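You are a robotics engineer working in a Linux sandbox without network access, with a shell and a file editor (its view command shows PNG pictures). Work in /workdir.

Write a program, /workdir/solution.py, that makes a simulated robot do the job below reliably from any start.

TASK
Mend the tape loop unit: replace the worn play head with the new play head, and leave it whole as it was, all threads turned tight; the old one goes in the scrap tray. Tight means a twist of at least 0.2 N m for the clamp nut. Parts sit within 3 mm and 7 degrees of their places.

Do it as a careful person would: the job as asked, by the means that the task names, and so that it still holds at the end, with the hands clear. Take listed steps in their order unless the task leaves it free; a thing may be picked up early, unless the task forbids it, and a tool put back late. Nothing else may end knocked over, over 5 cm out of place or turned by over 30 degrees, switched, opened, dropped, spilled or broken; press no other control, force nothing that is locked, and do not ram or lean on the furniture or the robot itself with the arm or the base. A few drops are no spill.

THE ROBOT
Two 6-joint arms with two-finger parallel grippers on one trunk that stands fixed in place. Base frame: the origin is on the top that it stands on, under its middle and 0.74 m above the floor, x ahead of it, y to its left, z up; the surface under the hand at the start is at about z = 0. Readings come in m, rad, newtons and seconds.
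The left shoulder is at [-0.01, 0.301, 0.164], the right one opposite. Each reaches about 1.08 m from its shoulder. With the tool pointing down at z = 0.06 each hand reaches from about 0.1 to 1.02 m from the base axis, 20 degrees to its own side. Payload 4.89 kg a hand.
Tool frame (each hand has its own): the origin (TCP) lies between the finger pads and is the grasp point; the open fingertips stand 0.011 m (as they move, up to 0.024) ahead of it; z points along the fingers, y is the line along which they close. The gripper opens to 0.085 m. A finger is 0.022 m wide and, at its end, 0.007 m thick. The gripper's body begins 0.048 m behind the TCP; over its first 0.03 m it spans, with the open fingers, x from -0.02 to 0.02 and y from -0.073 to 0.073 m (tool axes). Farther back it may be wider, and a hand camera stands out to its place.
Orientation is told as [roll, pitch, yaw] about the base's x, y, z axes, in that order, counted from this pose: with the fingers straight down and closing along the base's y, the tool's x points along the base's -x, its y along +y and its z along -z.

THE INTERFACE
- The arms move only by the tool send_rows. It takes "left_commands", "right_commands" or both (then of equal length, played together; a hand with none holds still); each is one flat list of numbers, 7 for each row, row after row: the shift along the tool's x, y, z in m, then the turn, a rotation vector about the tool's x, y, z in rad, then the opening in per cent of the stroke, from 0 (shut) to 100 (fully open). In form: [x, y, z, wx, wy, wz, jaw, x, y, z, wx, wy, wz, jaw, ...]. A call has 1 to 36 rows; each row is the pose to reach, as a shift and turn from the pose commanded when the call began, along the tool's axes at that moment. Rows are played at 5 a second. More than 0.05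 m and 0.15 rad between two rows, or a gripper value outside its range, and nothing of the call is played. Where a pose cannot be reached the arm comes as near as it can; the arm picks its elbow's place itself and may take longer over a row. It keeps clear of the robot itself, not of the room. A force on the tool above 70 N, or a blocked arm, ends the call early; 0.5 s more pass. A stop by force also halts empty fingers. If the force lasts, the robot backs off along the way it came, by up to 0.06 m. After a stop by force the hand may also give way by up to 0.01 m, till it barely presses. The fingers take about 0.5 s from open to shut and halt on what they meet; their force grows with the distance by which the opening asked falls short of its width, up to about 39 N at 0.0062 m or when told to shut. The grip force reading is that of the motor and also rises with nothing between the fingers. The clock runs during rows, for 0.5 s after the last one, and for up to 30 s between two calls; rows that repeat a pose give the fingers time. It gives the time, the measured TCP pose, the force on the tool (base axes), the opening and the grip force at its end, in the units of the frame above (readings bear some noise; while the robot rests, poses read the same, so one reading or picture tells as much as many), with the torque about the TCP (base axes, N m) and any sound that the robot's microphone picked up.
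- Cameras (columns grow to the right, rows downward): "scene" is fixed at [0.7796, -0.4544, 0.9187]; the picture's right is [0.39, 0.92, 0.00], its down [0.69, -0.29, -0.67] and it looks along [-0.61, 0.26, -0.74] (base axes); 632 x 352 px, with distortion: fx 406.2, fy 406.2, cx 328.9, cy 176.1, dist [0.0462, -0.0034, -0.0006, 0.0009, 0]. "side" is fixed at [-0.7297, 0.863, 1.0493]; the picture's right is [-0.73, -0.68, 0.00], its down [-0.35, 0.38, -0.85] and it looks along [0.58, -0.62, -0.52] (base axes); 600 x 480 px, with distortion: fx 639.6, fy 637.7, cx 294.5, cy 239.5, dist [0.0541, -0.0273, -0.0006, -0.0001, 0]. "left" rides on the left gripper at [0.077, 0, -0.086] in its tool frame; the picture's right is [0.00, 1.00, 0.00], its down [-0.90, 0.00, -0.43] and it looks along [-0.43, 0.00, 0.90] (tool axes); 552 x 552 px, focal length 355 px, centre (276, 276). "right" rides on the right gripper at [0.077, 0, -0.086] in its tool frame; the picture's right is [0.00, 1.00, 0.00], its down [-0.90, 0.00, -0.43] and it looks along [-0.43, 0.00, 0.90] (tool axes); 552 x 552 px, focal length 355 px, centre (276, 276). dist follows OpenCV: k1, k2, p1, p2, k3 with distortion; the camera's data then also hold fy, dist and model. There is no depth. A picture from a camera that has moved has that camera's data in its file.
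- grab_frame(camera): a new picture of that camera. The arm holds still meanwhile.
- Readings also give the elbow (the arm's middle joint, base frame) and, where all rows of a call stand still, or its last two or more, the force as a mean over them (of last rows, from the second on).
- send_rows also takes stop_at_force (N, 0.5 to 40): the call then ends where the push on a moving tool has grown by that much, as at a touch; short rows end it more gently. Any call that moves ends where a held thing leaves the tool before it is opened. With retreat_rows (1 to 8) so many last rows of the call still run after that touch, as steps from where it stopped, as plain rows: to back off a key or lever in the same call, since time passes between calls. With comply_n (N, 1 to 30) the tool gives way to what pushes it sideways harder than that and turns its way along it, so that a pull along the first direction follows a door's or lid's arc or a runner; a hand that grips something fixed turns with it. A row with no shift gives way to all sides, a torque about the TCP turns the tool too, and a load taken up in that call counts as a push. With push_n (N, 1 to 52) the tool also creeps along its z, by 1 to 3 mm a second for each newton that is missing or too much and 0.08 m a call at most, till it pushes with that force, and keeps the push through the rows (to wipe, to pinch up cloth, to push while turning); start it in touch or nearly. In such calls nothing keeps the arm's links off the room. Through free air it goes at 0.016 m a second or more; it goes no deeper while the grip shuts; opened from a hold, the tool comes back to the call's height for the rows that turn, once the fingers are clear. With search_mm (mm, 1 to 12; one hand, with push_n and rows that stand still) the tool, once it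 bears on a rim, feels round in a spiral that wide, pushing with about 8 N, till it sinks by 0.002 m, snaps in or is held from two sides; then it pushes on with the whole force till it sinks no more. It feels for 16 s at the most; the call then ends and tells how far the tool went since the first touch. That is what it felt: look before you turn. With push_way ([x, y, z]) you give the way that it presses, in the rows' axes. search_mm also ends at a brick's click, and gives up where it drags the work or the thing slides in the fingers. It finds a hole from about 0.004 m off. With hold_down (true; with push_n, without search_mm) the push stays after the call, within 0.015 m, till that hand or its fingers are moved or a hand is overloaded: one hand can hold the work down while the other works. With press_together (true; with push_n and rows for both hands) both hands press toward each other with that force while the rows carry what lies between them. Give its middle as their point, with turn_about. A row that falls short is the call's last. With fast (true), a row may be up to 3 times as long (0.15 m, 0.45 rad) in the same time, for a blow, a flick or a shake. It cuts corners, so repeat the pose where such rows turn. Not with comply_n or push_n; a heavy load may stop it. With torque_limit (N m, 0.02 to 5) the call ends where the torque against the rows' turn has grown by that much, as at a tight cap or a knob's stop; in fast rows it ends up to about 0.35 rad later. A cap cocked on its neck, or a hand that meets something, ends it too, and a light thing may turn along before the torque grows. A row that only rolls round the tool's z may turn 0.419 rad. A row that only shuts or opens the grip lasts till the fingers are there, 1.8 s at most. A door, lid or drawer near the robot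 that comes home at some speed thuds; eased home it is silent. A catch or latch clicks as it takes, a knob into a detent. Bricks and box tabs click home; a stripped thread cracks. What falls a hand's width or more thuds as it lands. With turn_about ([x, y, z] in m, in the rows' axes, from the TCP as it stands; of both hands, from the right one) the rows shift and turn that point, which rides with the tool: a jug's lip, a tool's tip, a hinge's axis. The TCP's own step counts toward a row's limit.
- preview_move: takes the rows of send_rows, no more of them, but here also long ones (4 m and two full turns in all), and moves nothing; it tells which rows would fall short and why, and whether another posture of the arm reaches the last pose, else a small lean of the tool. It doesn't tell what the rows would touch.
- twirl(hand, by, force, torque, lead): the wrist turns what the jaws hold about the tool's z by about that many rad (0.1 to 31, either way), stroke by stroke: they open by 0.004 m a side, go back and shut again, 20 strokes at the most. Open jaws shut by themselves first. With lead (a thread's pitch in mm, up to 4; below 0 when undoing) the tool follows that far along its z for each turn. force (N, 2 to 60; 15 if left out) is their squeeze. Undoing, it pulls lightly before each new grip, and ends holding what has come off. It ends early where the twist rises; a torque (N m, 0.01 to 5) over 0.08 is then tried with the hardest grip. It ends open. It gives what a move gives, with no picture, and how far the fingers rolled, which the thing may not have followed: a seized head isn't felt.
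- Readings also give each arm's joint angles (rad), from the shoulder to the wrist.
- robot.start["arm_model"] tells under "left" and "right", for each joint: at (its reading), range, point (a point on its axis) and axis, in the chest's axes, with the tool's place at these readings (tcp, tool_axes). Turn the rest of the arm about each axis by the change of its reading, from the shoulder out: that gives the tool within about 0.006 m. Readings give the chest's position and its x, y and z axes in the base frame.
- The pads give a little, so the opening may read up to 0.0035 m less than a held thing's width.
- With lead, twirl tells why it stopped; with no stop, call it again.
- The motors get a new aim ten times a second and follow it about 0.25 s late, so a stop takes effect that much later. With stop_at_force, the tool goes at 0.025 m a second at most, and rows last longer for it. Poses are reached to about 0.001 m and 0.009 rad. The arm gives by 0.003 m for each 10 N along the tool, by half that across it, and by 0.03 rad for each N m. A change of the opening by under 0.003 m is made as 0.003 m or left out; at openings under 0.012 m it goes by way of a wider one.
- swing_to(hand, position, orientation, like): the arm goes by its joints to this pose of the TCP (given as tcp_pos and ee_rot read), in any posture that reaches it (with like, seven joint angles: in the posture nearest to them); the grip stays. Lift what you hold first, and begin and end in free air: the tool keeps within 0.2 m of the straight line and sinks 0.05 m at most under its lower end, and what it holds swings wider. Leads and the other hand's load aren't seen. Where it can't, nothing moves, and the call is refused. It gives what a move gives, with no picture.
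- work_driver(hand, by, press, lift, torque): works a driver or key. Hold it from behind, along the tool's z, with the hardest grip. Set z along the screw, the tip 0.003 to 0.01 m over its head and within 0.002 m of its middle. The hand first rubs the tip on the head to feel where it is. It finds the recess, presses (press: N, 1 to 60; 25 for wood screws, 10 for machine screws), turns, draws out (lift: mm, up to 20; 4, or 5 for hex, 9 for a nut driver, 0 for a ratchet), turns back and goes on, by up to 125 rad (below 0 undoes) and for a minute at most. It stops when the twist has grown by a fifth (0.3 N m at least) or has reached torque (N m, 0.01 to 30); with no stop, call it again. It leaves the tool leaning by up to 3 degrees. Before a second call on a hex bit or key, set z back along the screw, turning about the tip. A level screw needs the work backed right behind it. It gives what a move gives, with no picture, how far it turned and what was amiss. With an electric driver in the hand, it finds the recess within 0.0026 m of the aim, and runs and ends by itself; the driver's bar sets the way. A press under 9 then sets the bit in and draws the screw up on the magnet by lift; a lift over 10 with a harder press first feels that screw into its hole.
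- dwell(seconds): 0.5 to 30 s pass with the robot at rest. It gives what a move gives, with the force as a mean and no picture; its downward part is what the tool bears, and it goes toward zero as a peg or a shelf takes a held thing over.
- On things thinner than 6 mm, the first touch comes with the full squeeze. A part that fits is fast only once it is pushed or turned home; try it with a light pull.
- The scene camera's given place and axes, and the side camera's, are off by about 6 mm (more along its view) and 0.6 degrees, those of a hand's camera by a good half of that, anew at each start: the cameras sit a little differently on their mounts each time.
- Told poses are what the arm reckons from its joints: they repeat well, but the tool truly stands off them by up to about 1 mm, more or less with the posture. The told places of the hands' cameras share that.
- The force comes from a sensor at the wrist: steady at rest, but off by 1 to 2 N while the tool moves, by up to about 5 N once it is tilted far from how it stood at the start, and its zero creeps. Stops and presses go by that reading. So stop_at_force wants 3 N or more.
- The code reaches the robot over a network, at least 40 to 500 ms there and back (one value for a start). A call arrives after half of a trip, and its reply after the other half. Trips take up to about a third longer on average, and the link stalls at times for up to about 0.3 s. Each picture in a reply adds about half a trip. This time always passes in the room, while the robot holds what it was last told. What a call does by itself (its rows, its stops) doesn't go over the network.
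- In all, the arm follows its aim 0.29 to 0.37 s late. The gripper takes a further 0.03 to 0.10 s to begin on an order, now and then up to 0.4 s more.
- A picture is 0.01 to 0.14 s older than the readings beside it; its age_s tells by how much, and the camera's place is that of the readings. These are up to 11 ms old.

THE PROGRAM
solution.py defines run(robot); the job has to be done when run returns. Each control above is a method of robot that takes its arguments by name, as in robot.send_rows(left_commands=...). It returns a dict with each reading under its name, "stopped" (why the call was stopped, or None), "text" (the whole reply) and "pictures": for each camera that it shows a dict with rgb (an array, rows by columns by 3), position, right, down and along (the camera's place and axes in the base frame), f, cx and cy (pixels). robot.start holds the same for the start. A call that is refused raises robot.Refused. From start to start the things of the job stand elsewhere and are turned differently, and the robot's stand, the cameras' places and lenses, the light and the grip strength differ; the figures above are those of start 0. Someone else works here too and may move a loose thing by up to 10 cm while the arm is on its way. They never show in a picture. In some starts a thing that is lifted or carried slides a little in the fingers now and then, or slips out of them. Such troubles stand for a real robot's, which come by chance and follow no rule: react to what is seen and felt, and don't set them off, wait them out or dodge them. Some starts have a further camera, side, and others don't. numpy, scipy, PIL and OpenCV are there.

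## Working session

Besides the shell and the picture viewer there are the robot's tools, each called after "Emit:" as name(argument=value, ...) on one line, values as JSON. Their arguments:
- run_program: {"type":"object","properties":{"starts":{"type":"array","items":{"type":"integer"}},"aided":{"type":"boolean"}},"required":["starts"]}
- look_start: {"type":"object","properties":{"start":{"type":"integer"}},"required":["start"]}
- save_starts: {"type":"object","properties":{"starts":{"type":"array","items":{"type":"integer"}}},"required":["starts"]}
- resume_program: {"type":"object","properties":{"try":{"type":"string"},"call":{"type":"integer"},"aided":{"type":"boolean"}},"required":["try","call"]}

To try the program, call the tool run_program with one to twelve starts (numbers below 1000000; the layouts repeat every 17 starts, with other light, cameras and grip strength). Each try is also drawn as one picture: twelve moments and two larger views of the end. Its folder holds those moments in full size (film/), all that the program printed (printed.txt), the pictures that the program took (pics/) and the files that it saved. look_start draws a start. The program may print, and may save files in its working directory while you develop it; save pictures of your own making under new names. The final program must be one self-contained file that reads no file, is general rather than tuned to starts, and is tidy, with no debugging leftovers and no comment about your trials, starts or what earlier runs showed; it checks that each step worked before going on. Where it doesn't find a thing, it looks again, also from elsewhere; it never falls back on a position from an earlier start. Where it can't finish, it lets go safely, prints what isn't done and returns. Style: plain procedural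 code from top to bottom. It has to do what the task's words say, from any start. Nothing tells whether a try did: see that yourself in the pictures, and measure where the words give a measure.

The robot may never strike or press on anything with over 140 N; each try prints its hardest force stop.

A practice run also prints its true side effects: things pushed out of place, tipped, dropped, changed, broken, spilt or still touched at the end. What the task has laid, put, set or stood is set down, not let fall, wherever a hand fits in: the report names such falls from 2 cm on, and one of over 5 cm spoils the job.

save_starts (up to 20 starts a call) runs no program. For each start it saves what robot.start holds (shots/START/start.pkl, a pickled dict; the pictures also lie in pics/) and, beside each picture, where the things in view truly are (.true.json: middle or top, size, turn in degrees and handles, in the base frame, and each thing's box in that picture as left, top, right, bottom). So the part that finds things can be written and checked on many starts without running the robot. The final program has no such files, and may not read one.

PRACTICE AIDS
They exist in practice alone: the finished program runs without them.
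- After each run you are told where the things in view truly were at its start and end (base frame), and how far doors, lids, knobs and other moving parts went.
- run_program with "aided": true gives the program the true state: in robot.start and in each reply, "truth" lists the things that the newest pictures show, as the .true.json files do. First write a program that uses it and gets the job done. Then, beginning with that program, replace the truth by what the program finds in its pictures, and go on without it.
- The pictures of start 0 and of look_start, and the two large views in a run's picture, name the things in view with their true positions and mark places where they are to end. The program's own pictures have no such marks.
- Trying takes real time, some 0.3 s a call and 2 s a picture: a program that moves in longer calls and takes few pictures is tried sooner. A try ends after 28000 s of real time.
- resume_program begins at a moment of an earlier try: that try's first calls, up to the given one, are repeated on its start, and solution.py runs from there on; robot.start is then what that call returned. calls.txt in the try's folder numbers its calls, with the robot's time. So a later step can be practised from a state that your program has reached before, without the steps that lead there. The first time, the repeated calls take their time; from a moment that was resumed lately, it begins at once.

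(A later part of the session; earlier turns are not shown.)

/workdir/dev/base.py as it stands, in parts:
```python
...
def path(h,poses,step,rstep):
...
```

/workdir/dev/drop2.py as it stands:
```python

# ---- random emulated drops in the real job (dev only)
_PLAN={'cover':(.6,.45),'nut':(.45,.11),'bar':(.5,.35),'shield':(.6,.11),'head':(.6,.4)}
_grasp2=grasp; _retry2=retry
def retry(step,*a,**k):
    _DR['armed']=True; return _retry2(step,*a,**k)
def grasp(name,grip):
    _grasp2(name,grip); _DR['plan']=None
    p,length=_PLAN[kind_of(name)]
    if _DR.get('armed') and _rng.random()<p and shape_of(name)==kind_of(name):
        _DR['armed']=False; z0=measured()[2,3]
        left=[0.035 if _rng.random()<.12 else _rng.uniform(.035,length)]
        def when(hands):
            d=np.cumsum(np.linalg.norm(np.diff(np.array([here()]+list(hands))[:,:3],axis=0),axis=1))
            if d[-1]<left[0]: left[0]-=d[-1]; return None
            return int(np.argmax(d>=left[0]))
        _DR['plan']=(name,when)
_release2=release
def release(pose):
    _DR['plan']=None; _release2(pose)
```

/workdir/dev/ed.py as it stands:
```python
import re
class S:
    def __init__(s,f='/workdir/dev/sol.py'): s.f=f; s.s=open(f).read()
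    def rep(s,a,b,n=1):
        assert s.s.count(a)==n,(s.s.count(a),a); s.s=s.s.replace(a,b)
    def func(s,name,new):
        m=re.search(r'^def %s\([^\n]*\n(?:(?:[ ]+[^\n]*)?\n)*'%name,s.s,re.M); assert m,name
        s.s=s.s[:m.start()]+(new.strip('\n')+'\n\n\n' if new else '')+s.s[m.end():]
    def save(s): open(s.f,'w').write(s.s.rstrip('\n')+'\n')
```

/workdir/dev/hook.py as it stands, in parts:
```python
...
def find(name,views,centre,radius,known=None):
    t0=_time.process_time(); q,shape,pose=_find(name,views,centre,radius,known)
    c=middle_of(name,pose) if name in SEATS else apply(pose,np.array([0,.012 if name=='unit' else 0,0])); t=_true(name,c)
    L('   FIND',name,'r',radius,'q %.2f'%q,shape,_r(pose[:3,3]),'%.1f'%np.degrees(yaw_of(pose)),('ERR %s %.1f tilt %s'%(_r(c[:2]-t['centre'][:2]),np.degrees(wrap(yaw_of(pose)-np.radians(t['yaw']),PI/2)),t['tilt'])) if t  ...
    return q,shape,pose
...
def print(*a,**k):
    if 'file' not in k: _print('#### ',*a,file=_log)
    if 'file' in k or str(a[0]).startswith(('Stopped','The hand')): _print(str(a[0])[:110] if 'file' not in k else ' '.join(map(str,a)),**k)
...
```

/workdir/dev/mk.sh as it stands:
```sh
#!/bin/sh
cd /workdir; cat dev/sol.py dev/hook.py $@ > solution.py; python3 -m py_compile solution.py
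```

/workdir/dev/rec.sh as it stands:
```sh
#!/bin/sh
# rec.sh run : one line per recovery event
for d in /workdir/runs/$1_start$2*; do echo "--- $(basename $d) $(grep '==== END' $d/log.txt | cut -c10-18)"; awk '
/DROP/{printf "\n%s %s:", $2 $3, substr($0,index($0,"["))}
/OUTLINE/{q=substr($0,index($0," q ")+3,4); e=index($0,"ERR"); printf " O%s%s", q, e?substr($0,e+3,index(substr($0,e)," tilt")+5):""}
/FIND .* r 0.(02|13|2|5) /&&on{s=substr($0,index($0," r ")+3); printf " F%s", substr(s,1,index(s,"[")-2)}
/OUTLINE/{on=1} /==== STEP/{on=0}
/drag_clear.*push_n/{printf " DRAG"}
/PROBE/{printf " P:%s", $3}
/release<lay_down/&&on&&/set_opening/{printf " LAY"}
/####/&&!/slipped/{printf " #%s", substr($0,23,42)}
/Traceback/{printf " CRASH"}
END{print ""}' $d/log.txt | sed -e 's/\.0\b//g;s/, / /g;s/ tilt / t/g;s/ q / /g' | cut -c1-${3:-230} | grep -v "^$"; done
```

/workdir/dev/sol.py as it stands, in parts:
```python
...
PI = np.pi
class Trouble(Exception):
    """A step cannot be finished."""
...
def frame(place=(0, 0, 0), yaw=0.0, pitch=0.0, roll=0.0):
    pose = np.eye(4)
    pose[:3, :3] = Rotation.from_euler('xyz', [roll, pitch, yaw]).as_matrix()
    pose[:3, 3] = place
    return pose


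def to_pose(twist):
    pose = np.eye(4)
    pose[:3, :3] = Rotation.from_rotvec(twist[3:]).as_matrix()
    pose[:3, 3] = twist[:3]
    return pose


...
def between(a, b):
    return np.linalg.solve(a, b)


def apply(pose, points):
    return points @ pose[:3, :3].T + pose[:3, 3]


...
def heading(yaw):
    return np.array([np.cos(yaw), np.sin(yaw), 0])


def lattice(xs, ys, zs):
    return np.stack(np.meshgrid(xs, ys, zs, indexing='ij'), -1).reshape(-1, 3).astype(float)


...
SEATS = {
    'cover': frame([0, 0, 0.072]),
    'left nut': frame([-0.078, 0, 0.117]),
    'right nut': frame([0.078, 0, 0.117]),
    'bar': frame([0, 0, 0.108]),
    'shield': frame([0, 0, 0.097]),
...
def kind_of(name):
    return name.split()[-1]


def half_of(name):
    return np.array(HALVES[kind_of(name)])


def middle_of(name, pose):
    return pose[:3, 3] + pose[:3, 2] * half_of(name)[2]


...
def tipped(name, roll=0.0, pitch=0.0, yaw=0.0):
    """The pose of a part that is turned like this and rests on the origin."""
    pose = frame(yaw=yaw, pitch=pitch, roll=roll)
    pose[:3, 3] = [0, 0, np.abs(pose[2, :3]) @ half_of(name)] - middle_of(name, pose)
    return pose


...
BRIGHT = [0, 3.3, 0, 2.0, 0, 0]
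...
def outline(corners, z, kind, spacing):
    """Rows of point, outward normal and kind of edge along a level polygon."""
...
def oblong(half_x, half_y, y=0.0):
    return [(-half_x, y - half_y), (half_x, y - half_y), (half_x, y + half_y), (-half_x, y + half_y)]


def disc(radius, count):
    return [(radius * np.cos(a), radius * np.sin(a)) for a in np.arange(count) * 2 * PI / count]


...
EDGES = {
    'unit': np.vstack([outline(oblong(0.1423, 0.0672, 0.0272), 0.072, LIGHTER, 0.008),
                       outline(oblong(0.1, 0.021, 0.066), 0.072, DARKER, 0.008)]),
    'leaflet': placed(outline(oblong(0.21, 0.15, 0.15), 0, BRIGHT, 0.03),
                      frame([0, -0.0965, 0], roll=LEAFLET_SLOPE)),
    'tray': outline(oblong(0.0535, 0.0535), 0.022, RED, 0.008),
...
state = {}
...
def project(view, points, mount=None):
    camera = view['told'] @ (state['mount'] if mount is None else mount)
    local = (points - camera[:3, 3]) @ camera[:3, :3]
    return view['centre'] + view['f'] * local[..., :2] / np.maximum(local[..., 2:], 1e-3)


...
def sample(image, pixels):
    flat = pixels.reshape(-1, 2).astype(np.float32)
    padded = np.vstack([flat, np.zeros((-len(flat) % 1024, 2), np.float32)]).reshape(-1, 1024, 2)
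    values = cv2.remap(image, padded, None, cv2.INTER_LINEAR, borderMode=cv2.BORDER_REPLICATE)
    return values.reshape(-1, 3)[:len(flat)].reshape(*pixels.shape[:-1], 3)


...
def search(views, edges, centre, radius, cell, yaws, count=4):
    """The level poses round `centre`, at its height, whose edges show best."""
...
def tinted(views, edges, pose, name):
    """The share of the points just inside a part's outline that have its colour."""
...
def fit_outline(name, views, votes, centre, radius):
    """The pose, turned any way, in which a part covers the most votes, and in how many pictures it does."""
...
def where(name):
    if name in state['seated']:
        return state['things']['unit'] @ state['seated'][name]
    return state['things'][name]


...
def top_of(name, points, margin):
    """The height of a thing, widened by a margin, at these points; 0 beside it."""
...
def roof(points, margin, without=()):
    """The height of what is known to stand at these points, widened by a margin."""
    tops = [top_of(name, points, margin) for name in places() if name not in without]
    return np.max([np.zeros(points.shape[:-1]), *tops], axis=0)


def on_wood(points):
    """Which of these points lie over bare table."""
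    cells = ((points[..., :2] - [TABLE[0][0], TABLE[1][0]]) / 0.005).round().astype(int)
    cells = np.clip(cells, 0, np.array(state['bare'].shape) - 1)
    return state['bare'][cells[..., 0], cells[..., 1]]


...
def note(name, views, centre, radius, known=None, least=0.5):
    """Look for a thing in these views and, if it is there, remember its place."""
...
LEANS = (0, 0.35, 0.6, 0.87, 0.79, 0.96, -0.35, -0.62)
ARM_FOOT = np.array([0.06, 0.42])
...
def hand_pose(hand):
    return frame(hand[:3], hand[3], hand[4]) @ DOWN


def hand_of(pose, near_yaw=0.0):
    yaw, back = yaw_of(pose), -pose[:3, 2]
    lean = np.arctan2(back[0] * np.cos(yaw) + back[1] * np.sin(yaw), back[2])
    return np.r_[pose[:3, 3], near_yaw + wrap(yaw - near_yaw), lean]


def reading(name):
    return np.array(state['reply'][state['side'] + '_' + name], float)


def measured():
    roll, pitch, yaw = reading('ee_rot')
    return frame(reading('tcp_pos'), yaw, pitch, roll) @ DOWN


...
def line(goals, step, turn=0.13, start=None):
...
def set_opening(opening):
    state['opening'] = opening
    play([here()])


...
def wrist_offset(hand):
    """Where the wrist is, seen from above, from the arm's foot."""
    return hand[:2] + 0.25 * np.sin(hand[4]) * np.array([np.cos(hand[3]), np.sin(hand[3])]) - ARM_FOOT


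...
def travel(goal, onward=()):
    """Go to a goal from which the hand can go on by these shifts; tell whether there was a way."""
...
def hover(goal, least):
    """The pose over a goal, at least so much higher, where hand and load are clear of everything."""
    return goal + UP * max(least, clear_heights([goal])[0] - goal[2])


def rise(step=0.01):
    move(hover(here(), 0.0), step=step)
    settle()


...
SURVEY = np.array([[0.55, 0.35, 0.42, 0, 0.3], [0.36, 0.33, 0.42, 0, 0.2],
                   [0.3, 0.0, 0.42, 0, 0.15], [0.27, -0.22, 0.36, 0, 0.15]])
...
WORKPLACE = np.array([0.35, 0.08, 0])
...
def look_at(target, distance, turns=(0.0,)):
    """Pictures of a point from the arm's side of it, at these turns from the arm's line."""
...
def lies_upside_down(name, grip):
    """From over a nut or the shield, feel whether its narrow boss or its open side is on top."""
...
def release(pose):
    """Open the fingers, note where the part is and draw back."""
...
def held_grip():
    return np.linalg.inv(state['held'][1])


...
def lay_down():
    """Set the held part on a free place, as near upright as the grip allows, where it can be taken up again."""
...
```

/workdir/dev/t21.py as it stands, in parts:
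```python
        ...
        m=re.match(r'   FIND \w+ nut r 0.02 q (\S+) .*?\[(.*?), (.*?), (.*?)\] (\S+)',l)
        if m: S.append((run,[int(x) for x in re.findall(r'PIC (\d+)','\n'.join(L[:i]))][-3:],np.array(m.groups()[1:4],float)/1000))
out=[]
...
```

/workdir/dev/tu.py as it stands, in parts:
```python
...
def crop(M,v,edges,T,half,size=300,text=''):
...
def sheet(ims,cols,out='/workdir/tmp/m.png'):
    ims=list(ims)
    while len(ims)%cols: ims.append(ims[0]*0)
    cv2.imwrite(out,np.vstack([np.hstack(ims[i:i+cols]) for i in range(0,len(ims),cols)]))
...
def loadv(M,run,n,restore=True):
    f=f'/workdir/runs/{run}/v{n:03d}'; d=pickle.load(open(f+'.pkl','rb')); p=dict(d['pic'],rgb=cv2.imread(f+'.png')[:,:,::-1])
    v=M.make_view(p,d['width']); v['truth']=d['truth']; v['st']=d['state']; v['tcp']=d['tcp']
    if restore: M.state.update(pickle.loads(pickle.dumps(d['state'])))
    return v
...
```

View /workdir/tmp/m.png

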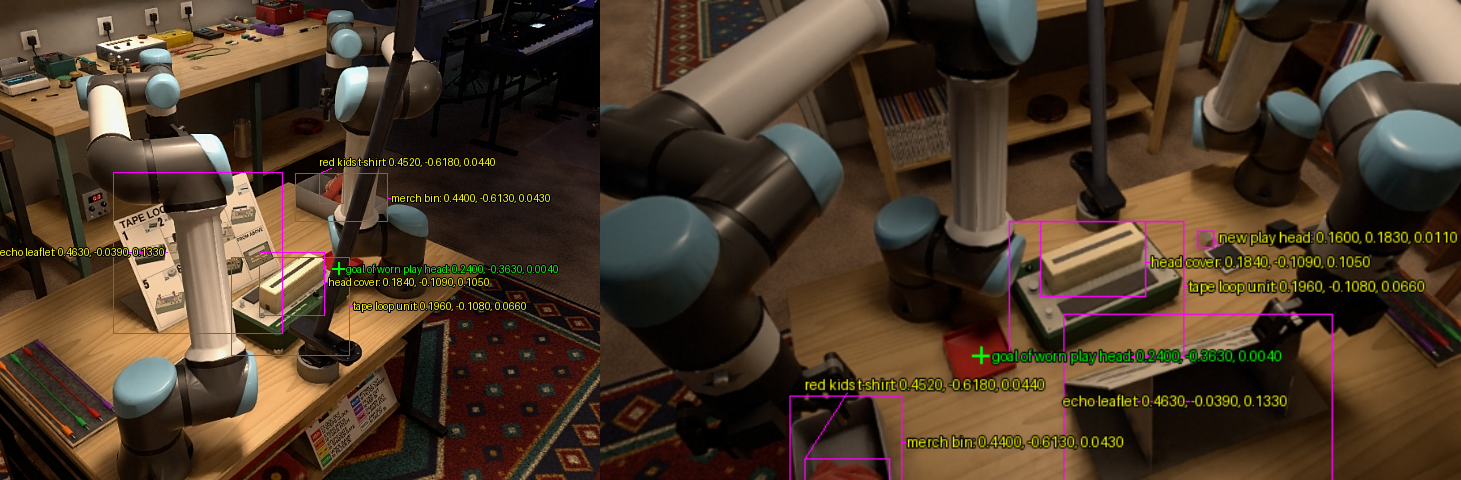

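```bash
cd /workdir/dev; cat > e25.py <<'EOF'
from ed import S
s=S()
# nut probe
s.rep("""        set_opening(0.018)
        wrong = reading('grip_width') < 0.02
""","""        before = reading('force')[2]
        set_opening(0.018)
        # On an upright nut the fingertips either halt or ride up over its rim.
        wrong = reading('grip_width') < 0.02 and reading('force')[2] < before + 3
""")
# cover
s.rep("EITHER = [3.0, 2.0, 0, -3.0, 2.0, 0]\n","EITHER = [3.0, 2.0, 0, -3.0, 2.0, 0]\nFAINT = [7.0, 5.0, 0, -7.0, 5.0, 0]\n")
s.rep("outline(oblong(0.0985, 0.0325), 0.052, BRIGHT, 0.012)","outline(oblong(0.0985, 0.0325), 0.052, FAINT, 0.012)")
s.rep("""            quality = quality * (tinted(views, EDGES[shape], pose, name) if astray else 1) + 0.03 * (start is known)
""","""            if astray and 'cover ' not in shape:
                quality *= tinted(views, EDGES[shape], pose, name)
            quality += 0.03 * (start is known)
""")
s.rep("""            if astray and abs(roof(apply(start, 0.6 * edges[:, :3]), 0, SEATS).max() - start[2, 3]) > 0.002:
                continue
""","""            if astray and not borne(apply(start, 0.6 * edges[:, :3]), start[2, 3]):
                continue
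""")
s.rep("def find(name, views","""def borne(points, level):
    \"\"\"Whether the table, or something on it, would bear a part at these points and this height.\"\"\"
    ring = points.mean(0) + [[x, y, 0] for x, y in disc(0.07, 12)]
    return abs(roof(points, 0, SEATS).max() - level) < 0.002 and (level > 0 or on_wood(ring).any())


def find(name, views""")
s.rep("""    pose, quality = fit_outline(name, views, votes, last, 0.2)
""","""    pose, quality = fit_outline(name, views, votes, last, 0.2)
    if quality < 0.8:
        far_pose, far_quality = fit_outline(name, views, votes, WORKPLACE, 0.5)
        if far_quality > 1:
            pose, quality = far_pose, far_quality
""")
s.rep("""    return note(name, look_at(middle, 0.22, (0, 0.9, -0.9)), middle, 0.02, least=0.6) or quality > 1
""","""    close = look_at(middle, 0.22, (0, 0.9, -0.9))
    return note(name, close, middle, 0.015 + 0.35 * half_of(name)[0], least=0.52) or quality > 1
""")
s.rep("""    state['lost'].discard(name)
""","""    state['lost'].discard(name)
    if kind_of(name) in ('nut', 'shield') and name not in state['seated']:
        state['unchecked'].add(name)
""")
s.rep("""    unseen, strayed = frame([9, 9, 0]), False
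    for _ in range(16):
        strayed |= name in state['lost'] and kind_of(name) in ('nut', 'shield')
""","""    unseen = frame([9, 9, 0])
    for _ in range(16):
""")
s.rep("""        elif upright and strayed and landmark == name:
            strayed = lies_upside_down(name, grip)
            if strayed:
                state['things'][name], state['shapes'][name] = where(name) @ tipped(name, PI), None
""","""        elif upright and landmark in state['unchecked']:
            if lies_upside_down(name, grip):
                state['things'][name], state['shapes'][name] = where(name) @ tipped(name, PI), None
            else:
                state['unchecked'].discard(name)
""")
s.rep("    if name in state['seated'] or name in state['lost']:","    if name in state['seated'] or name in state['lost'] | state['unchecked']:")
s.rep("""held=None,
                 bare=np.zeros((1, 1), bool),
                 snapped=False, stood=np.zeros(3), things={}, shapes={}, lost=set(), random=np.random.default_rng(0),
""","""held=None,
                 bare=np.zeros((1, 1), bool), snapped=False, stood=np.zeros(3), random=np.random.default_rng(0),
                 things={}, shapes={}, lost=set(), unchecked=set(),
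""")
s.func('grip_axes','''
def grip_axes(name, slant=0.75):
    """The axes of a part along which the fingers could close as it lies."""
    return np.flatnonzero((half_of(name) < 0.036) & (np.abs(where(name)[2, :3]) < slant))
''')
s.rep("    for axis in grip_axes(name):\n        across","    for axis in grip_axes(name, 0.5 if name == 'cover' else 0.75):\n        across")
s.rep("""        for shift, skew, lean, turn in product(shifts, skews, LEANS, (0, PI)):
""","""        needed = 0.015 if tall > 0.02 else 0.012 if 'nut' in name and axis < 2 and tall > 0.012 else 0.004
        for shift, skew, lean, turn in product(shifts, skews, LEANS, (0, PI)):
""")
s.rep("if ways and overlap > (0.004 if tall < 0.02 else 0.015):","if ways and overlap > needed:")
s.rep("""    axis, width = np.argmax(np.abs(grip[:3, 1])), reading('grip_width')
""","""    width = reading('grip_width')
    axis = np.argmax(np.abs(grip[:3, 1]) - 120 * vague * np.abs(2 * half - width))
""")
s.rep("""    squared = grip[:3, :3].T * np.equal.outer(np.arange(3) == 1, np.arange(3) == axis)
    left, _, right = np.linalg.svd(squared)
    offset = frame(apply(np.linalg.inv(measured()), middle_of(name, pose)) * [1, 0, 1])
    offset[:3, :3] = left @ right
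    state['held'] = name, offset @ frame(half * [0, 0, -1])
    state['things'].pop(name, None)
""","""    across = grip[axis, :3] * np.copysign(1, grip[axis, 1])
    turn = np.cross(across, [0, 1, 0]) / np.sinc(np.arccos(min(1.0, across[1])) / PI)
    offset = to_pose(np.r_[apply(np.linalg.inv(measured()), middle_of(name, pose)) * [1, 0, 1], turn])
    offset[:3, :3] = offset[:3, :3] @ grip[:3, :3].T
    state['held'] = name, offset @ frame(half * [0, 0, -1])
    state['things'].pop(name, None)
    if 'nut' in name and axis == 2:
        state['shapes'][name] = None
""")
s.rep("""        inward = np.maximum(0, 0.32 - np.linalg.norm(spots[good, :2] - ARM_FOOT, axis=1))
""","""        wrists = spots[good, None, :2] + [wrist_offset(hand_of(pose @ grip)) for grip in grips]
        inward = np.maximum(0, 0.32 - np.linalg.norm(wrists, axis=2).min(1))
""")
s.func('retry','''
def retry(step, *arguments, tries=6):
    """Do a step; after a mishap, get the hand free and empty and do it again."""
    last = None
    for _ in range(tries):
        try:
            if last:
                empty_hand()
            return step(*arguments)
        except Mishap as mishap:
            print(f'Trying again, as {mishap}.')
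            last = mishap
    raise Trouble(f'{last}, time after time')
''')
s.func('empty_hand','''
def empty_hand():
    """Let go of what is held, in its seat or on a free place, and lift the hand clear."""
    if state['held'] and state['held'][0] in state['seated']:
        release(None)
    rise()
    if state['held']:
        lay_down()
''')
s.rep("""            release(None)
    rise()
    travel(SURVEY[1])""","""            release(None)
    travel(SURVEY[1])""")
# wrist joints
s.func('wrist_offset','')
s.rep("def headroom(hands",'''def wrist_offset(hand):
    """Where the wrist is, seen from above, from the arm's foot."""
    return hand[:2] + 0.242 * np.sin(hand[4]) * heading(hand[3])[:2] - ARM_FOOT


def arm_bearing(hand):
    """The direction in which the arm points, with the hand at this pose."""
    reach = wrist_offset(hand)
    return np.arctan2(reach[1], reach[0]) + np.arcsin(min(1.0, 0.134 / np.linalg.norm(reach)))


def wrist_underside(hand):
    """Points under the joints between the forearm and the wrist."""
    pose, arm = hand_pose(hand), frame(yaw=arm_bearing(hand))
    outward = np.cross(pose[:3, 2], arm[:3, 1])
    arm[:3, 3] = pose[:3, 3] - 0.242 * pose[:3, 2] - 0.1 * outward / np.linalg.norm(outward)
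    return apply(arm, lattice([-0.03, 0, 0.03], np.arange(-0.05, 0.19, 0.025), [-0.06]))


def headroom(hands''')
s.rep("""    points = np.array([apply(hand_pose(hand), local) for hand in hands])
    tops = np.maximum(roof(points, margin, [part]), clutter * ~on_wood(points))
    if part:
        tops = np.maximum(tops, top_of(part, points, 0) * (local[:, 2] < -0.04))
    return (points[..., 2] - tops).min(1)
""","""    points = np.array([apply(hand_pose(hand), local) for hand in hands])
    tops = np.maximum(roof(points, margin, [part]), clutter * ~on_wood(points))
    if part:
        tops = np.maximum(tops, top_of(part, points, 0) * (local[:, 2] < -0.04))
    wrists = np.array([wrist_underside(hand) for hand in hands])
    return np.minimum((points[..., 2] - tops).min(1), (wrists[..., 2] - roof(wrists, margin)).min(1))
""")
s.rep("""    reach = wrist_offset(goal)
    if np.linalg.norm(reach) < 0.17:
        return []
    pan = -np.arctan2(reach[1], reach[0]) - np.arcsin(0.134 / np.linalg.norm(reach))
""","""    if np.linalg.norm(wrist_offset(goal)) < 0.17:
        return []
    pan = -arm_bearing(goal)
""")
s.rep("""    goal = hand_of(pose @ held_grip())
    over = hover(goal, least)
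    return travel(over, [goal - over])
""","""    goal = hand_of(pose @ held_grip())
    over, wrist = hover(goal, least), wrist_underside(goal)
    return np.all(wrist[:, 2] > roof(wrist, 0.01) + 0.01) and travel(over, [goal - over])
""")
s.save()
EOF
python3 e25.py; cat > t23.py <<'EOF'
# wrist clearance over logged poses
from tu import *
import sol as M, re
from sol import *
for run in sorted(glob.glob('/workdir/runs/024_*'))+['/workdir/runs/026_start5']:
    r=os.path.basename(run); loadv(M,r,14); state['seated']={}; state['things']={k:v for k,v in state['things'].items() if k in('unit','leaflet')}; out=[]
    for l in open(run+'/log.txt'):
        m=re.match(r'\d+ t\d+ (\S+) \d+ (?:\{.*?\})? ?(\[[-\d., ]+\]) (\[[-\d., ]+\])',l)
        if m and 'park' not in m[1]:
            h=np.r_[np.array(eval(m[2]))/1000,eval(m[3])[::-1]]; w=wrist_underside(h); out.append((round((w[:,2]-roof(w,.022)).min()*1000),m[1][:30],h.round(2).tolist()))
    print(r,min(out))
EOF
python3 t23.py
```

```text
024_start0 (129, 'move<lower_onto<scrap_worn_hea', [0.24, -0.36, 0.04, 0.02, 0.0])
024_start1 (124, 'move<drag_clear<approach', [0.31, 0.36, 0.03, -0.52, 0.36])
024_start13 (141, 'move<grasp<take', [0.2, 0.31, 0.04, -0.86, 0.35])
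024_start15 (109, 'move<lower_onto<lay_down', [0.37, 0.36, 0.03, 0.0, 0.0])
024_start16 (128, 'move<lower_onto<scrap_worn_hea', [0.22, -0.27, 0.04, -0.34, -0.0])
024_start2 (109, 'move<grasp<take', [0.32, 0.29, 0.03, -1.57, -0.0])
024_start3 (152, 'move<grasp<take', [0.35, 0.26, 0.04, -0.02, 0.0])
024_start4 (130, 'move<grasp<take', [0.28, 0.37, 0.03, -0.5, 0.35])
024_start5 (155, 'move<lower_onto<scrap_worn_hea', [0.25, -0.29, 0.05, 0.36, -0.0])
024_start8 (-68, 'move<lower_onto<lay_down', [0.61, 0.34, 0.02, -2.36, 0.0])
026_start5 (-16, 'move<lower_onto<scrap_worn_hea', [0.24, -0.27, 0.05, -1.22, -0.7])
```

```bash
cd /workdir; sed -i 's/F 0.(02|13|2|5)/XX/; s#/FIND .\* r 0.(02|13|2|5) /#/FIND .* r 0.(0[1-4][0-9]*|13|2|5) /#' dev/rec.sh; sed -i "s/L('   FIND',name,'r',radius,/L('   FIND',name,'r',round(radius,3),/" dev/hook.py; grep FIND dev/rec.sh; sh dev/mk.sh dev/drop.py dev/drop2.py
```

```text
/FIND .* r 0.(0[1-4][0-9]*|13|2|5) /&&on{s=substr($0,index($0," r ")+3); printf " F%s", substr(s,1,index(s,"[")-2)}
```

Emit:
run_program(starts=[1,2,3,4,6,7,9,15], aided=true)

```text
start 1: the program ran to its end; ended at 542 s after 379 calls; force stops 0; side effects: none; picture: runs/027_start1/film.png
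truly, at the start (base frame, m): tape loop unit middle [0.216, 0.124, 0.066], turned -90.0 degrees; new play head middle [0.219, 0.33, 0.009], turned 7.0 degrees; head cover middle [0.204, 0.124, 0.105], turned -90.0 degrees; echo scrap top [0.205, -0.172, 0.004], turned -63.0 degrees; echo leaflet middle [0.469, 0.101, 0.133], turned -80.0 degrees; purple mini lead middle [0.395, 0.607, 0.011]; purple mini plug middle [0.549, 0.607, 0.014], turned -90.0 degrees; red mini lead middle [0.395, 0.639, 0.011]; red mini plug middle [0.549, 0.639, 0.014], turned -90.0 degrees; left lead board middle [0.395, 0.655, 0.004], turned -90.0 degrees; green mini lead middle [0.395, 0.671, 0.011]
truly, at the end (base frame, m): tape loop unit middle [0.216, 0.124, 0.066], turned -90.0 degrees; new play head middle [0.38, 0.428, 0.015], turned 91.0 degrees; head shield middle [0.205, 0.124, 0.103], turned -90.0 degrees; clamp bar middle [0.204, 0.124, 0.113], turned -90.0 degrees; clamp nut middle [0.204, 0.046, 0.124], turned -90.0 degrees; head cover middle [0.229, 0.166, 0.127], turned -78.0 degrees; echo scrap top [0.205, -0.172, 0.004], turned -63.0 degrees; echo leaflet middle [0.469, 0.101, 0.133], turned -80.0 degrees; spare head pad middle [0.216, 0.392, 0.006], turned -86.0 degrees
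Stopped, as the cover slipped out of the fingers, time after time. Not done: take off the cover; look at the o

start 2: the program ran to its end; ended at 584 s after 322 calls; force stops 0; side effects: none; picture: runs/027_start2/film.png
truly, at the start (base frame, m): tape loop unit middle [0.177, 0.099, 0.066], turned -92.0 degrees; new play head middle [0.196, 0.325, 0.027], turned -113.0 degrees; head cover middle [0.165, 0.099, 0.105], turned -92.0 degrees; echo scrap top [0.158, -0.247, 0.004], turned -104.0 degrees; echo leaflet middle [0.44, -0.031, 0.133], turned -77.0 degrees; purple mini plug middle [0.499, 0.557, 0.014], turned -90.0 degrees; red mini plug middle [0.499, 0.589, 0.014], turned -90.0 degrees; green mini plug middle [0.499, 0.621, 0.014], turned -90.0 degrees; orange mini plug middle [0.499, 0.653, 0.014], turned -90.0 degrees; purple mini lead middle [0.345, 0.557, 0.011]; red mini lead middle [0.345, 0.589, 0.011]; green mini lead middle [0.345, 0.621, 0.011]; left lead board middle [0.345, 0.605, 0.004], turned -90.0 degrees; orange mini lead middle [0.345, 0.653, 0.011]
truly, at the end (base frame, m): tape loop unit middle [0.177, 0.099, 0.066], turned -92.0 degrees; erase head middle [0.166, 0.136, 0.091], turned -92.0 degrees; record head middle [0.165, 0.1, 0.091], turned -92.0 degrees; new play head middle [0.381, 0.309, 0.015], turned -90.0 degrees; head shield middle [0.165, 0.1, 0.103], turned -92.0 degrees; clamp bar middle [0.165, 0.1, 0.113], turned -92.0 degrees; clamp nut middle [0.233, 0.175, 0.088], turned -125.0 degrees; clamp nut middle [0.18, 0.038, 0.083], turned 180.0 degrees; head cover middle [0.41, 0.445, 0.033], turned 180.0 degrees; worn play head middle [0.164, 0.064, 0.091], turned -92.0 degrees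; echo scrap top [0.158, -0.247, 0.004], turned -104.0 degrees
Stopped, as the hand cannot get at the right nut. Not done: take off the right nut; take off the bar; take off

start 3: the program ran to its end; ended at 1094 s after 590 calls; force stops 0; side effects: none; picture: runs/027_start3/film.png
truly, at the start (base frame, m): tape loop unit middle [0.157, 0.052, 0.066], turned -88.0 degrees; new play head middle [0.236, 0.359, 0.009], turned 158.0 degrees; head cover middle [0.145, 0.052, 0.105], turned -88.0 degrees; echo scrap top [0.217, -0.296, 0.004], turned -84.0 degrees; echo leaflet middle [0.466, -0.059, 0.133], turned -84.0 degrees
truly, at the end (base frame, m): tape loop unit middle [0.157, 0.052, 0.066], turned -88.0 degrees; erase head middle [0.144, 0.088, 0.091], turned -88.0 degrees; record head middle [0.145, 0.052, 0.091], turned -88.0 degrees; new play head middle [0.146, 0.016, 0.091], turned -88.0 degrees; head shield middle [0.146, 0.052, 0.103], turned 92.0 degrees; clamp bar middle [0.438, 0.362, 0.07], turned -21.0 degrees; clamp nut middle [0.208, 0.132, 0.088], turned -2.0 degrees; clamp nut middle [0.214, -0.023, 0.088], turned -98.0 degrees; head cover middle [0.425, 0.385, 0.033], turned -45.0 degrees; worn play head middle [0.215, -0.294, 0.019], turned -84.0 degrees; echo scrap top [0.217, -0.296, 0.004], turned -84.0 degrees; spare head pad middle [0.214, 0.298, 0.006], turned -114.0 degrees; purple mini lead middle [0.395, 0.507, 0.011]
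Stopped, as the bar is nowhere to be seen. Not done: fit the bar; fit the right nut; fit the left nut; fit the

start 4: the program ran to its end; ended at 958 s after 805 calls; force stops 0; side effects: none; picture: runs/027_start4/film.png
truly, at the start (base frame, m): tape loop unit middle [0.218, 0.125, 0.066], turned -86.0 degrees; new play head middle [0.273, 0.374, 0.015], turned -28.0 degrees; head cover middle [0.206, 0.124, 0.105], turned -86.0 degrees; echo scrap top [0.242, -0.211, 0.004], turned -59.0 degrees; echo leaflet middle [0.492, 0.104, 0.133], turned -96.0 degrees; purple mini lead middle [0.395, 0.607, 0.011]; red mini lead middle [0.395, 0.639, 0.011]; purple mini plug middle [0.549, 0.607, 0.014], turned -90.0 degrees; left lead board middle [0.395, 0.655, 0.004], turned -90.0 degrees; green mini lead middle [0.395, 0.671, 0.011]; red mini plug middle [0.549, 0.639, 0.014], turned -90.0 degrees; green mini plug middle [0.549, 0.671, 0.014], turned -90.0 degrees; orange mini lead middle [0.395, 0.703, 0.011]; orange mini plug middle [0.549, 0.703, 0.014], turned -90.0 degrees; orange mini plug middle [0.242, 0.703, 0.014], turned 90.0 degrees; spare head pad middle [0.225, 0.393, 0.006], turned -93.0 degrees
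truly, at the end (base frame, m): tape loop unit middle [0.218, 0.125, 0.066], turned -86.0 degrees; erase head middle [0.204, 0.16, 0.091], turned -86.0 degrees; record head middle [0.206, 0.124, 0.091], turned -86.0 degrees; new play head middle [0.38, 0.445, 0.015], turned 0.0 degrees; head shield middle [0.273, 0.129, 0.087], turned -86.0 degrees; clamp bar middle [0.32, 0.401, 0.005], turned -90.0 degrees; clamp nut middle [0.267, 0.206, 0.088], turned -62.0 degrees; clamp nut middle [0.278, 0.051, 0.088], turned -43.0 degrees; head cover middle [0.516, 0.46, 0.033], turned -90.0 degrees; worn play head middle [0.207, 0.088, 0.093], turned -86.0 degrees; echo scrap top [0.242, -0.211, 0.004], turned -59.0 degrees; echo leaflet middle [0.492, 0.104, 0.133], turned -96.0 degrees; spare head pad middle [0.225, 0.393, 0.006], turned -93.0 degrees
Stopped, as the fingers did not close on the worn head, time after time. Not done: put the worn head in the sc

start 6: the program ran to its end; ended at 1100 s after 582 calls; force stops 0; side effects: none; picture: runs/027_start6/film.png
truly, at the start (base frame, m): tape loop unit middle [0.227, 0.074, 0.066], turned -100.0 degrees; new play head middle [0.248, 0.341, 0.015], turned -122.0 degrees; head cover middle [0.215, 0.076, 0.105], turned -100.0 degrees; echo scrap top [0.256, -0.192, 0.004], turned -77.0 degrees; echo leaflet middle [0.518, 0.11, 0.133], turned -80.0 degrees; red kids t-shirt middle [0.452, -0.418, 0.044], its own corners (two of the hem, then the upper outer ends) [[0.446, -0.358, 0.01], [0.46, -0.419, 0.006], [0.349, -0.461, 0.005], [0.534, -0.371, 0.005]], the middle of its top edge [0.422, -0.463, 0.009], 16% lying open
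truly, at the end (base frame, m): tape loop unit middle [0.227, 0.074, 0.066], turned -100.0 degrees; new play head middle [0.209, 0.04, 0.091], turned -100.0 degrees; head cover middle [0.215, 0.076, 0.105], turned -100.0 degrees; worn play head middle [0.253, -0.192, 0.015], turned -77.0 degrees; echo scrap top [0.256, -0.192, 0.004], turned -77.0 degrees; echo leaflet middle [0.518, 0.11, 0.133], turned -80.0 degrees; spare head pad middle [0.236, 0.39, 0.006], turned -90.0 degrees

start 7: the program ran to its end; ended at 386 s after 206 calls; force stops 0; side effects: none; picture: runs/027_start7/film.png
truly, at the start (base frame, m): tape loop unit middle [0.172, 0.089, 0.066], turned -83.0 degrees; new play head middle [0.273, 0.403, 0.009], turned 65.0 degrees; head cover middle [0.16, 0.088, 0.105], turned -83.0 degrees; echo scrap top [0.233, -0.19, 0.004], turned -75.0 degrees; echo leaflet middle [0.464, 0.057, 0.133], turned -80.0 degrees
truly, at the end (base frame, m): tape loop unit middle [0.172, 0.09, 0.066], turned -83.0 degrees; erase head middle [0.156, 0.124, 0.091], turned -83.0 degrees; record head middle [0.16, 0.088, 0.091], turned -83.0 degrees; new play head middle [0.38, 0.383, 0.015], turned -89.0 degrees; head shield middle [0.16, 0.088, 0.103], turned -83.0 degrees; clamp bar middle [0.188, 0.122, 0.079], turned -82.0 degrees; clamp nut middle [0.215, 0.175, 0.088], turned -108.0 degrees; clamp nut middle [0.234, 0.021, 0.088], turned -94.0 degrees; head cover middle [0.365, 0.521, 0.033], turned 0.0 degrees; worn play head middle [0.165, 0.052, 0.091], turned -83.0 degrees; echo scrap top [0.233, -0.19, 0.004], turned -75.0 degrees; echo leaflet middle [0.464, 0.057, 0.133], turned -80.0 degrees; spare head pad middle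 [0.215, 0.413, 0.006], turned -105.0 degrees
Stopped, as the hand cannot get at the bar. Not done: take off the bar; take off the shield; look at the heads

start 9: the program ran to its end; ended at 638 s after 334 calls; force stops 0; side effects: none; picture: runs/027_start9/film.png
truly, at the start (base frame, m): tape loop unit middle [0.216, 0.002, 0.066], turned -82.0 degrees; new play head middle [0.237, 0.281, 0.027], turned -38.0 degrees; head cover middle [0.204, 0.0, 0.105], turned -82.0 degrees; echo scrap top [0.22, -0.356, 0.004], turned -82.0 degrees; echo leaflet middle [0.483, -0.115, 0.133], turned -82.0 degrees; red kids t-shirt middle [0.452, -0.568, 0.044], its own corners (two of the hem, then the upper outer ends) [[0.446, -0.508, 0.01], [0.46, -0.569, 0.006], [0.349, -0.611, 0.005], [0.534, -0.521, 0.005]], the middle of its top edge [0.422, -0.613, 0.009], 16% lying open; merch bin middle [0.44, -0.563, 0.043], turned -90.0 degrees; purple mini plug middle [0.549, 0.457, 0.014], turned -90.0 degrees
truly, at the end (base frame, m): tape loop unit middle [0.216, 0.002, 0.066], turned -82.0 degrees; erase head middle [0.199, 0.036, 0.091], turned -82.0 degrees; new play head middle [0.237, 0.281, 0.027], turned -38.0 degrees; head shield middle [0.204, 0.0, 0.103], turned -82.0 degrees; clamp bar middle [0.228, 0.077, 0.077], turned -83.0 degrees; clamp nut middle [0.259, 0.086, 0.088], turned -97.0 degrees; clamp nut middle [0.379, 0.324, 0.007], turned -143.0 degrees; head cover middle [0.471, 0.25, 0.033], turned 0.0 degrees; echo scrap top [0.22, -0.356, 0.004], turned -82.0 degrees; purple mini lead middle [0.395, 0.457, 0.011]; red mini lead middle [0.395, 0.489, 0.011]; purple mini plug middle [0.242, 0.457, 0.014], turned 90.0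 degrees; spare head pad middle [0.207, 0.276, 0.006], turned -76.0 degrees
Stopped, as the hand cannot get at the bar. Not done: take off the bar; take off the shield; look at the heads

start 15: the program ran to its end; ended at 2044 s after 1222 calls; force stops 0; side effects: none; picture: runs/027_start15/film.png
truly, at the start (base frame, m): tape loop unit middle [0.225, 0.116, 0.066], turned -79.0 degrees; new play head middle [0.261, 0.415, 0.009], turned 97.0 degrees; head cover middle [0.213, 0.113, 0.105], turned -79.0 degrees; echo scrap top [0.264, -0.169, 0.004], turned -92.0 degrees; echo leaflet middle [0.506, 0.101, 0.133], turned -90.0 degrees; purple mini lead middle [0.395, 0.607, 0.011]; purple mini plug middle [0.549, 0.607, 0.014], turned -90.0 degrees; red mini lead middle [0.395, 0.639, 0.011]; red mini plug middle [0.549, 0.639, 0.014], turned -90.0 degrees; left lead board middle [0.395, 0.655, 0.004], turned -90.0 degrees; green mini lead middle [0.395, 0.671, 0.011]; green mini plug middle [0.549, 0.671, 0.014], turned -90.0 degrees; orange mini lead middle [0.395, 0.703, 0.011]; orange mini plug middle [0.549, 0.703, 0.014], turned -90.0 degrees; purple mini plug middle [0.242, 0.607, 0.014], turned 90.0 degrees; red mini plug middle [0.242, 0.639, 0.014], turned 90.0 degrees
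truly, at the end (base frame, m): tape loop unit middle [0.224, 0.116, 0.066], turned -79.0 degrees; erase head middle [0.206, 0.149, 0.091], turned -79.0 degrees; record head middle [0.213, 0.114, 0.091], turned -79.0 degrees; new play head middle [0.219, 0.078, 0.091], turned 101.0 degrees; head shield middle [0.213, 0.114, 0.103], turned 101.0 degrees; clamp bar middle [0.213, 0.113, 0.113], turned -79.0 degrees; clamp nut middle [0.198, 0.19, 0.124], turned -11.0 degrees; clamp nut middle [0.228, 0.037, 0.124], turned 149.0 degrees; head cover middle [0.411, 0.473, 0.099], turned -13.0 degrees; worn play head middle [0.263, -0.167, 0.019], turned -92.0 degrees; echo scrap top [0.264, -0.169, 0.004], turned -92.0 degrees; echo leaflet middle [0.507, 0.1, 0.133], turned -90.0 degrees; spare head pad middle [0.208, 0.389, 0.006], turned -76.0 degrees
Stopped, as the cover cannot be brought to hand. Not done: fit the cover.
```

```bash
cd /workdir; sh dev/rec.sh 027 "" 300
```

```text
--- 027_start1 t 542.2 m
coverat [-54 22 202]: O3.23 [7 2 -2] t36  F0.049 0.39 cover # the cover was caught on something. O3.02 [11 3 8] t32  F0.049 0.34 cover upside down O3.27 [7 3 2] t36  F0.049 0.39 cover # the cover was caught on something. O3.24 [12 3 5] t36  F0.049 0.30 cover O3.42 [13 2 1] t39  F0.049 0.43 cover
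--- 027_start15 t 2044.4 
coverat [-88 54 199]: O4.54 [-2 3 18] t8 3 F0.049 0.62 cover
rightnut [78 29 172]: O1.83 [-2 0 -5] t150 F0.019 0.43 nut F0.13 0.80 nut P:True/t180 P:False/t0
newhead [-37 59 153]: O3.63 [-1 1 5] t90  F0.019 0.62 head on its side O3.70 [-1 1 4] t90  F0.019 0.61 head on its side # the fingers did not close on the new head F0.13 0.71 head on its back O3.34 [-1 1 4] t90  F0.019 0.63 head on its side F0.13 0.98 head
shieldat [-0 33 144]: O2.90 [-3 -0 -3] t27  F0.032 0.42 shield DRAG O2.84 [-2 1 1] t27  F0.032 0.53 shield DRAG O3.50 F0.032 0.79 shield P:False/t0
rightnut [-234 217 41]: O2.03 F0.019 0.95 nut P:False/t0 # the cover did not go into its seat.
coverat [-229 209 100]: O2.14 [-1 -5 16] t90  F0.049 0.94 cover on its side O1.93 [-1 -3 8] t90  F0.049 0.90 cover on its side #cover cannot be brought to hand. Not done:
--- 027_start2 t 584.1 m
newhead [-317 223 49]: O1.83 [0 -0 5] t90  F0.019 0.70 head on its back F0.13 0.98 head
coverat [-188 133 171]: O3.37 [1 1 14] t0 3 F0.049 0.79 cover
rightnut [78 47 142]: O0.99 [2 -1 4] t180 F0.019 0.00 nut F0.2 0.23 nut F0.5 0.43 nut F0.5 0.00 nut #hand cannot get at the right nut. Not done
--- 027_start3 t 1093.9 
leftnut [-78 62 121]: O3.30 [47 153 -37] t0 3 F0.019 0.70 nut P:False/t0
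barat [-145 99 136]: O4.35 F0.046 0.98 bar
shieldat [0 55 141]: O4.66 [-0 0 -1] t0 3 F0.032 0.72 shield O4.36 [-0 1 -1] t4 3 F0.032 0.63 shield P:False/t0
newhead [-63 164 58]: O2.76 [-0 2 2] t0 2 F0.019 0.96 head
barat [-282 289 104]: O-0 O-0 F0.2 0.24 bar F0.5 0.15 bar F0.5 0.20 bar #bar is nowhere to be seen. Not done: fit t
--- 027_start4 t 957.6 m
coverat [-0 0 168]: O-0 [10 -62 49] t0 4 O-0 [-4 52 65] t0 3
barat [-185 127 107]: O3.22 F0.046 1.00 bar DRAG F0.13 0.99 bar DRAG F0.13 0.99 bar DRAG F0.13 0.99 bar DRAG F0.13 0.99 bar DRAG F0.13 0.98 bar
wornhead [42 0 178]: O0.14 O0.30 F0.2 0.75 head on its back F0.13 0.49 head on its side O-0 O0.16 F0.2 0.49 head on its side F0.5 0.41 head on its back F0.5 0.75 head on its side # the fingers did not close on the worn hea F0.13 0.56 head on its back F0.13 0.72 head on its back # the fingers did not
--- 027_start6 t 1099.7 
leftnut [-82 49 128]: O4.43 [84 132 -35] t0 2 F0.019 0.96 nut P:False/t0
wornhead [60 57 156]: O3.94 [-0 -0 1] t77  F0.019 0.25 head on its back
leftnut [-83 45 146]: O1.74 [64 157 -41] t0 2 F0.019 0.38 nut F0.13 0.98 nut P:False/t0
--- 027_start7 t 385.6 m
barat [-39 33 170]: O3.38 [-1 0 4] t165 F0.046 0.72 bar #hand cannot get at the bar. Not done: take
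--- 027_start9 t 638.0 m
rightnut [78 46 141]: O1.80 [-2 1 1] t49  F0.019 0.37 nut F0.13 0.24 nut O1.39 F0.019 0.12 nut F0.13 0.78 nut P:True/tNone P:False/t0
barat [-78 38 156]: O3.52 [-1 -0 4] t0 3 F0.046 0.91 bar #hand cannot get at the bar. Not done: take
```

```bash
cd /workdir/dev; cat > t24.py <<'EOF'
# close crops of a thing: t24.py truthname run:pics
from tu import *
import sol as M
ims=[]; name=sys.argv[1]; half=float(os.environ.get('H',.026))
for a in sys.argv[2:]:
    r,ns=a.split(':'); r=r.replace('_','_start')
    for n in ns.split(','):
        v=loadv(M,r,int(n)); t=[t for t in v['truth'] if t['name']==name]
        if not t: continue
        t=t[0]; e=np.zeros((1,12)); e[0,3]=1
        ims.append(crop(M,v,e,M.frame(t['centre']),half,int(os.environ.get('SZ',260)),f"{r[:3]}_{r[9:]} {n} y{t['yaw']} t{t['tilt']}"))
sheet(ims,int(os.environ.get('C',5)))
EOF
for r in 15 2; do awk '/DROP new head/{on=1} /==== STEP/{on=0} on&&/(look_at|confirm).*PIC/{printf "%s,",$NF}' ../runs/027_start$r/log.txt; echo; done; grep -A40 "STEP refit new head" ../runs/027_start15/log.txt | grep -m1 "IH"  | cut -c1-160; awk '/DROP new head/{on=1} /==== STEP/{on=0} on&&/FIND/' ../runs/027_start15/log.txt | cut -c1-130 | tail -3
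```

```text
68,69,70,71,80,81,82,83,84,85,86,95,96,97,98,99,100,101,103,
20,21,22,23,24,25,26,
374 t677 set_opening<take<fit_in 1  [380.0, 428.4, 41.3] [-0.0, -0.01] F [-0.3, -0.2, -0.4] T 0.0 w 17.9 IH [-1.0, -0.0, 0.0] y-0 t0 
   FIND new head r 0.13 q 0.98 head [378.8, 430.2, 0.0] 0.9 ERR [-1.2, 0.2] -0.1 tilt 180 0.3s
   FIND new head r 0.11 q 0.90 head [378.5, 430.6, 0.0] 1.2 ERR [-1.5, 0.6] 0.2 tilt 180 0.0s
   FIND unit r 0.11 q 0.79 unit [212.3, 113.9, 0.0] -79.0 ERR [-0.9, 0.2] -0.0 tilt 0 0.1s
```

```bash
cd /workdir/dev; python3 t24.py "new play head" 027_15:9,10,11,84,85,86,99,100,101 027_2:20,21,22,24,25,26
```

```text
(no output)
```

View /workdir/tmp/m.png

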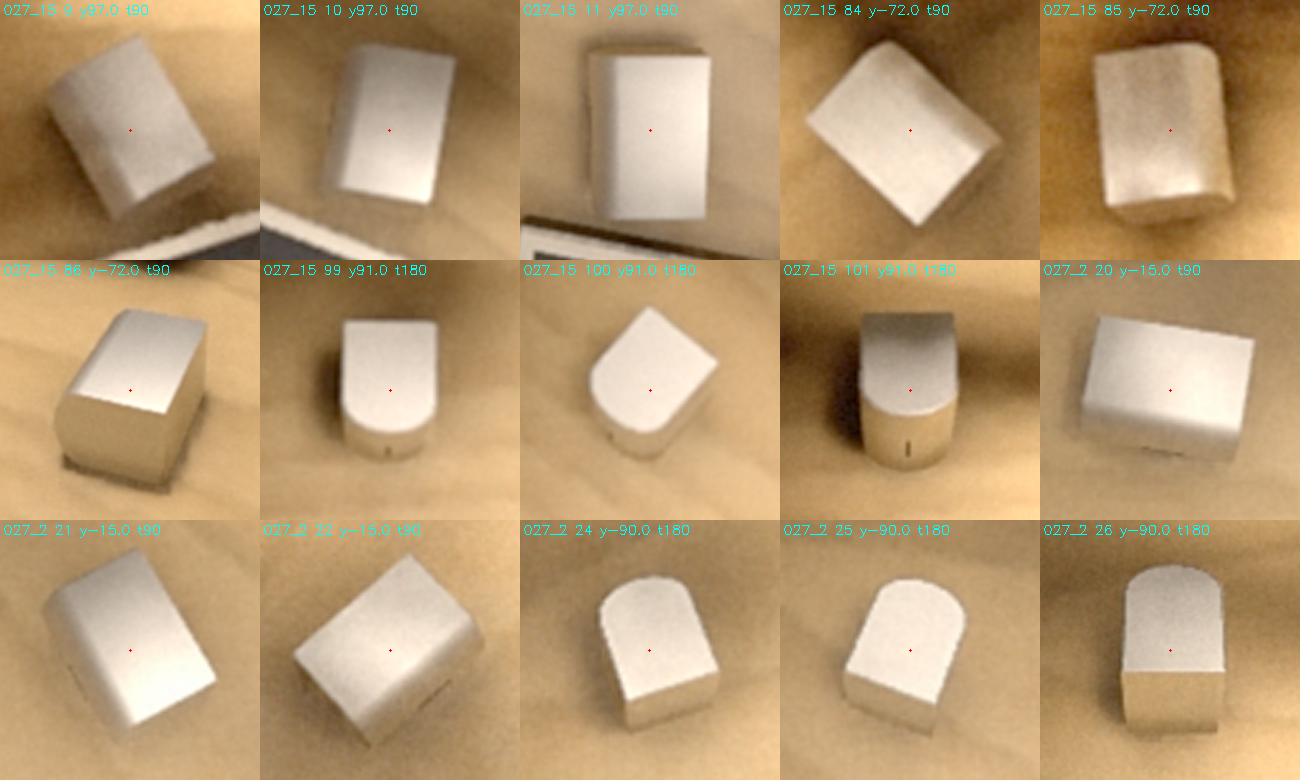

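```bash
cd /workdir/dev; cat > t25.py <<'EOF'
# rectify the round face of standing new heads
from tu import *
import sol as M, re
from sol import *
ims=[]; cnt={}
for run in sorted(glob.glob('/workdir/runs/02[4-7]_*')):
    r=os.path.basename(run); pic=0
    for l in open(run+'/log.txt'):
        m=re.search(r'PIC (\d+)',l)
        if m: pic=int(m[1])
        m=re.search(r'FIND new head r \S+ q (\S+) head (\[.*?\]) (\S+) ERR .* tilt (\d+)',l)
        if m and float(m[1])>.7:
            v=loadv(M,r,pic); p=frame(np.array(eval(m[2]))/1000,np.radians(float(m[3]))); to=between(p,v['told'])[:3,3]
            az=np.degrees(np.arctan2(to[1],-to[0])); el=np.degrees(np.arctan2(to[2],np.hypot(*to[:2])))
            if abs(az)<50 and el<68 and cnt.get(m[4],0)<12:
                cnt[m[4]]=cnt.get(m[4],0)+1
                g=lattice([-.0108],np.linspace(.008,-.008,80),np.linspace(.035,-.005,200)).reshape(80,200,3).transpose(1,0,2)
                im=sample(v['rgb'],project(v,apply(p,g)))[...,::-1]; im=np.ascontiguousarray((255*np.clip(im/im.max(),0,1)).astype(np.uint8))
                for z in (25,100,175): cv2.line(im,(0,z),(8,z),(0,0,255),1)
                cv2.putText(im,'t%s e%.0f'%(m[4],el),(0,10),0,.35,(255,0,0),1); ims.append(im)
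print(cnt); sheet(ims,15)
EOF
python3 t25.py
```

```text
{'0': 12, '180': 1}
```

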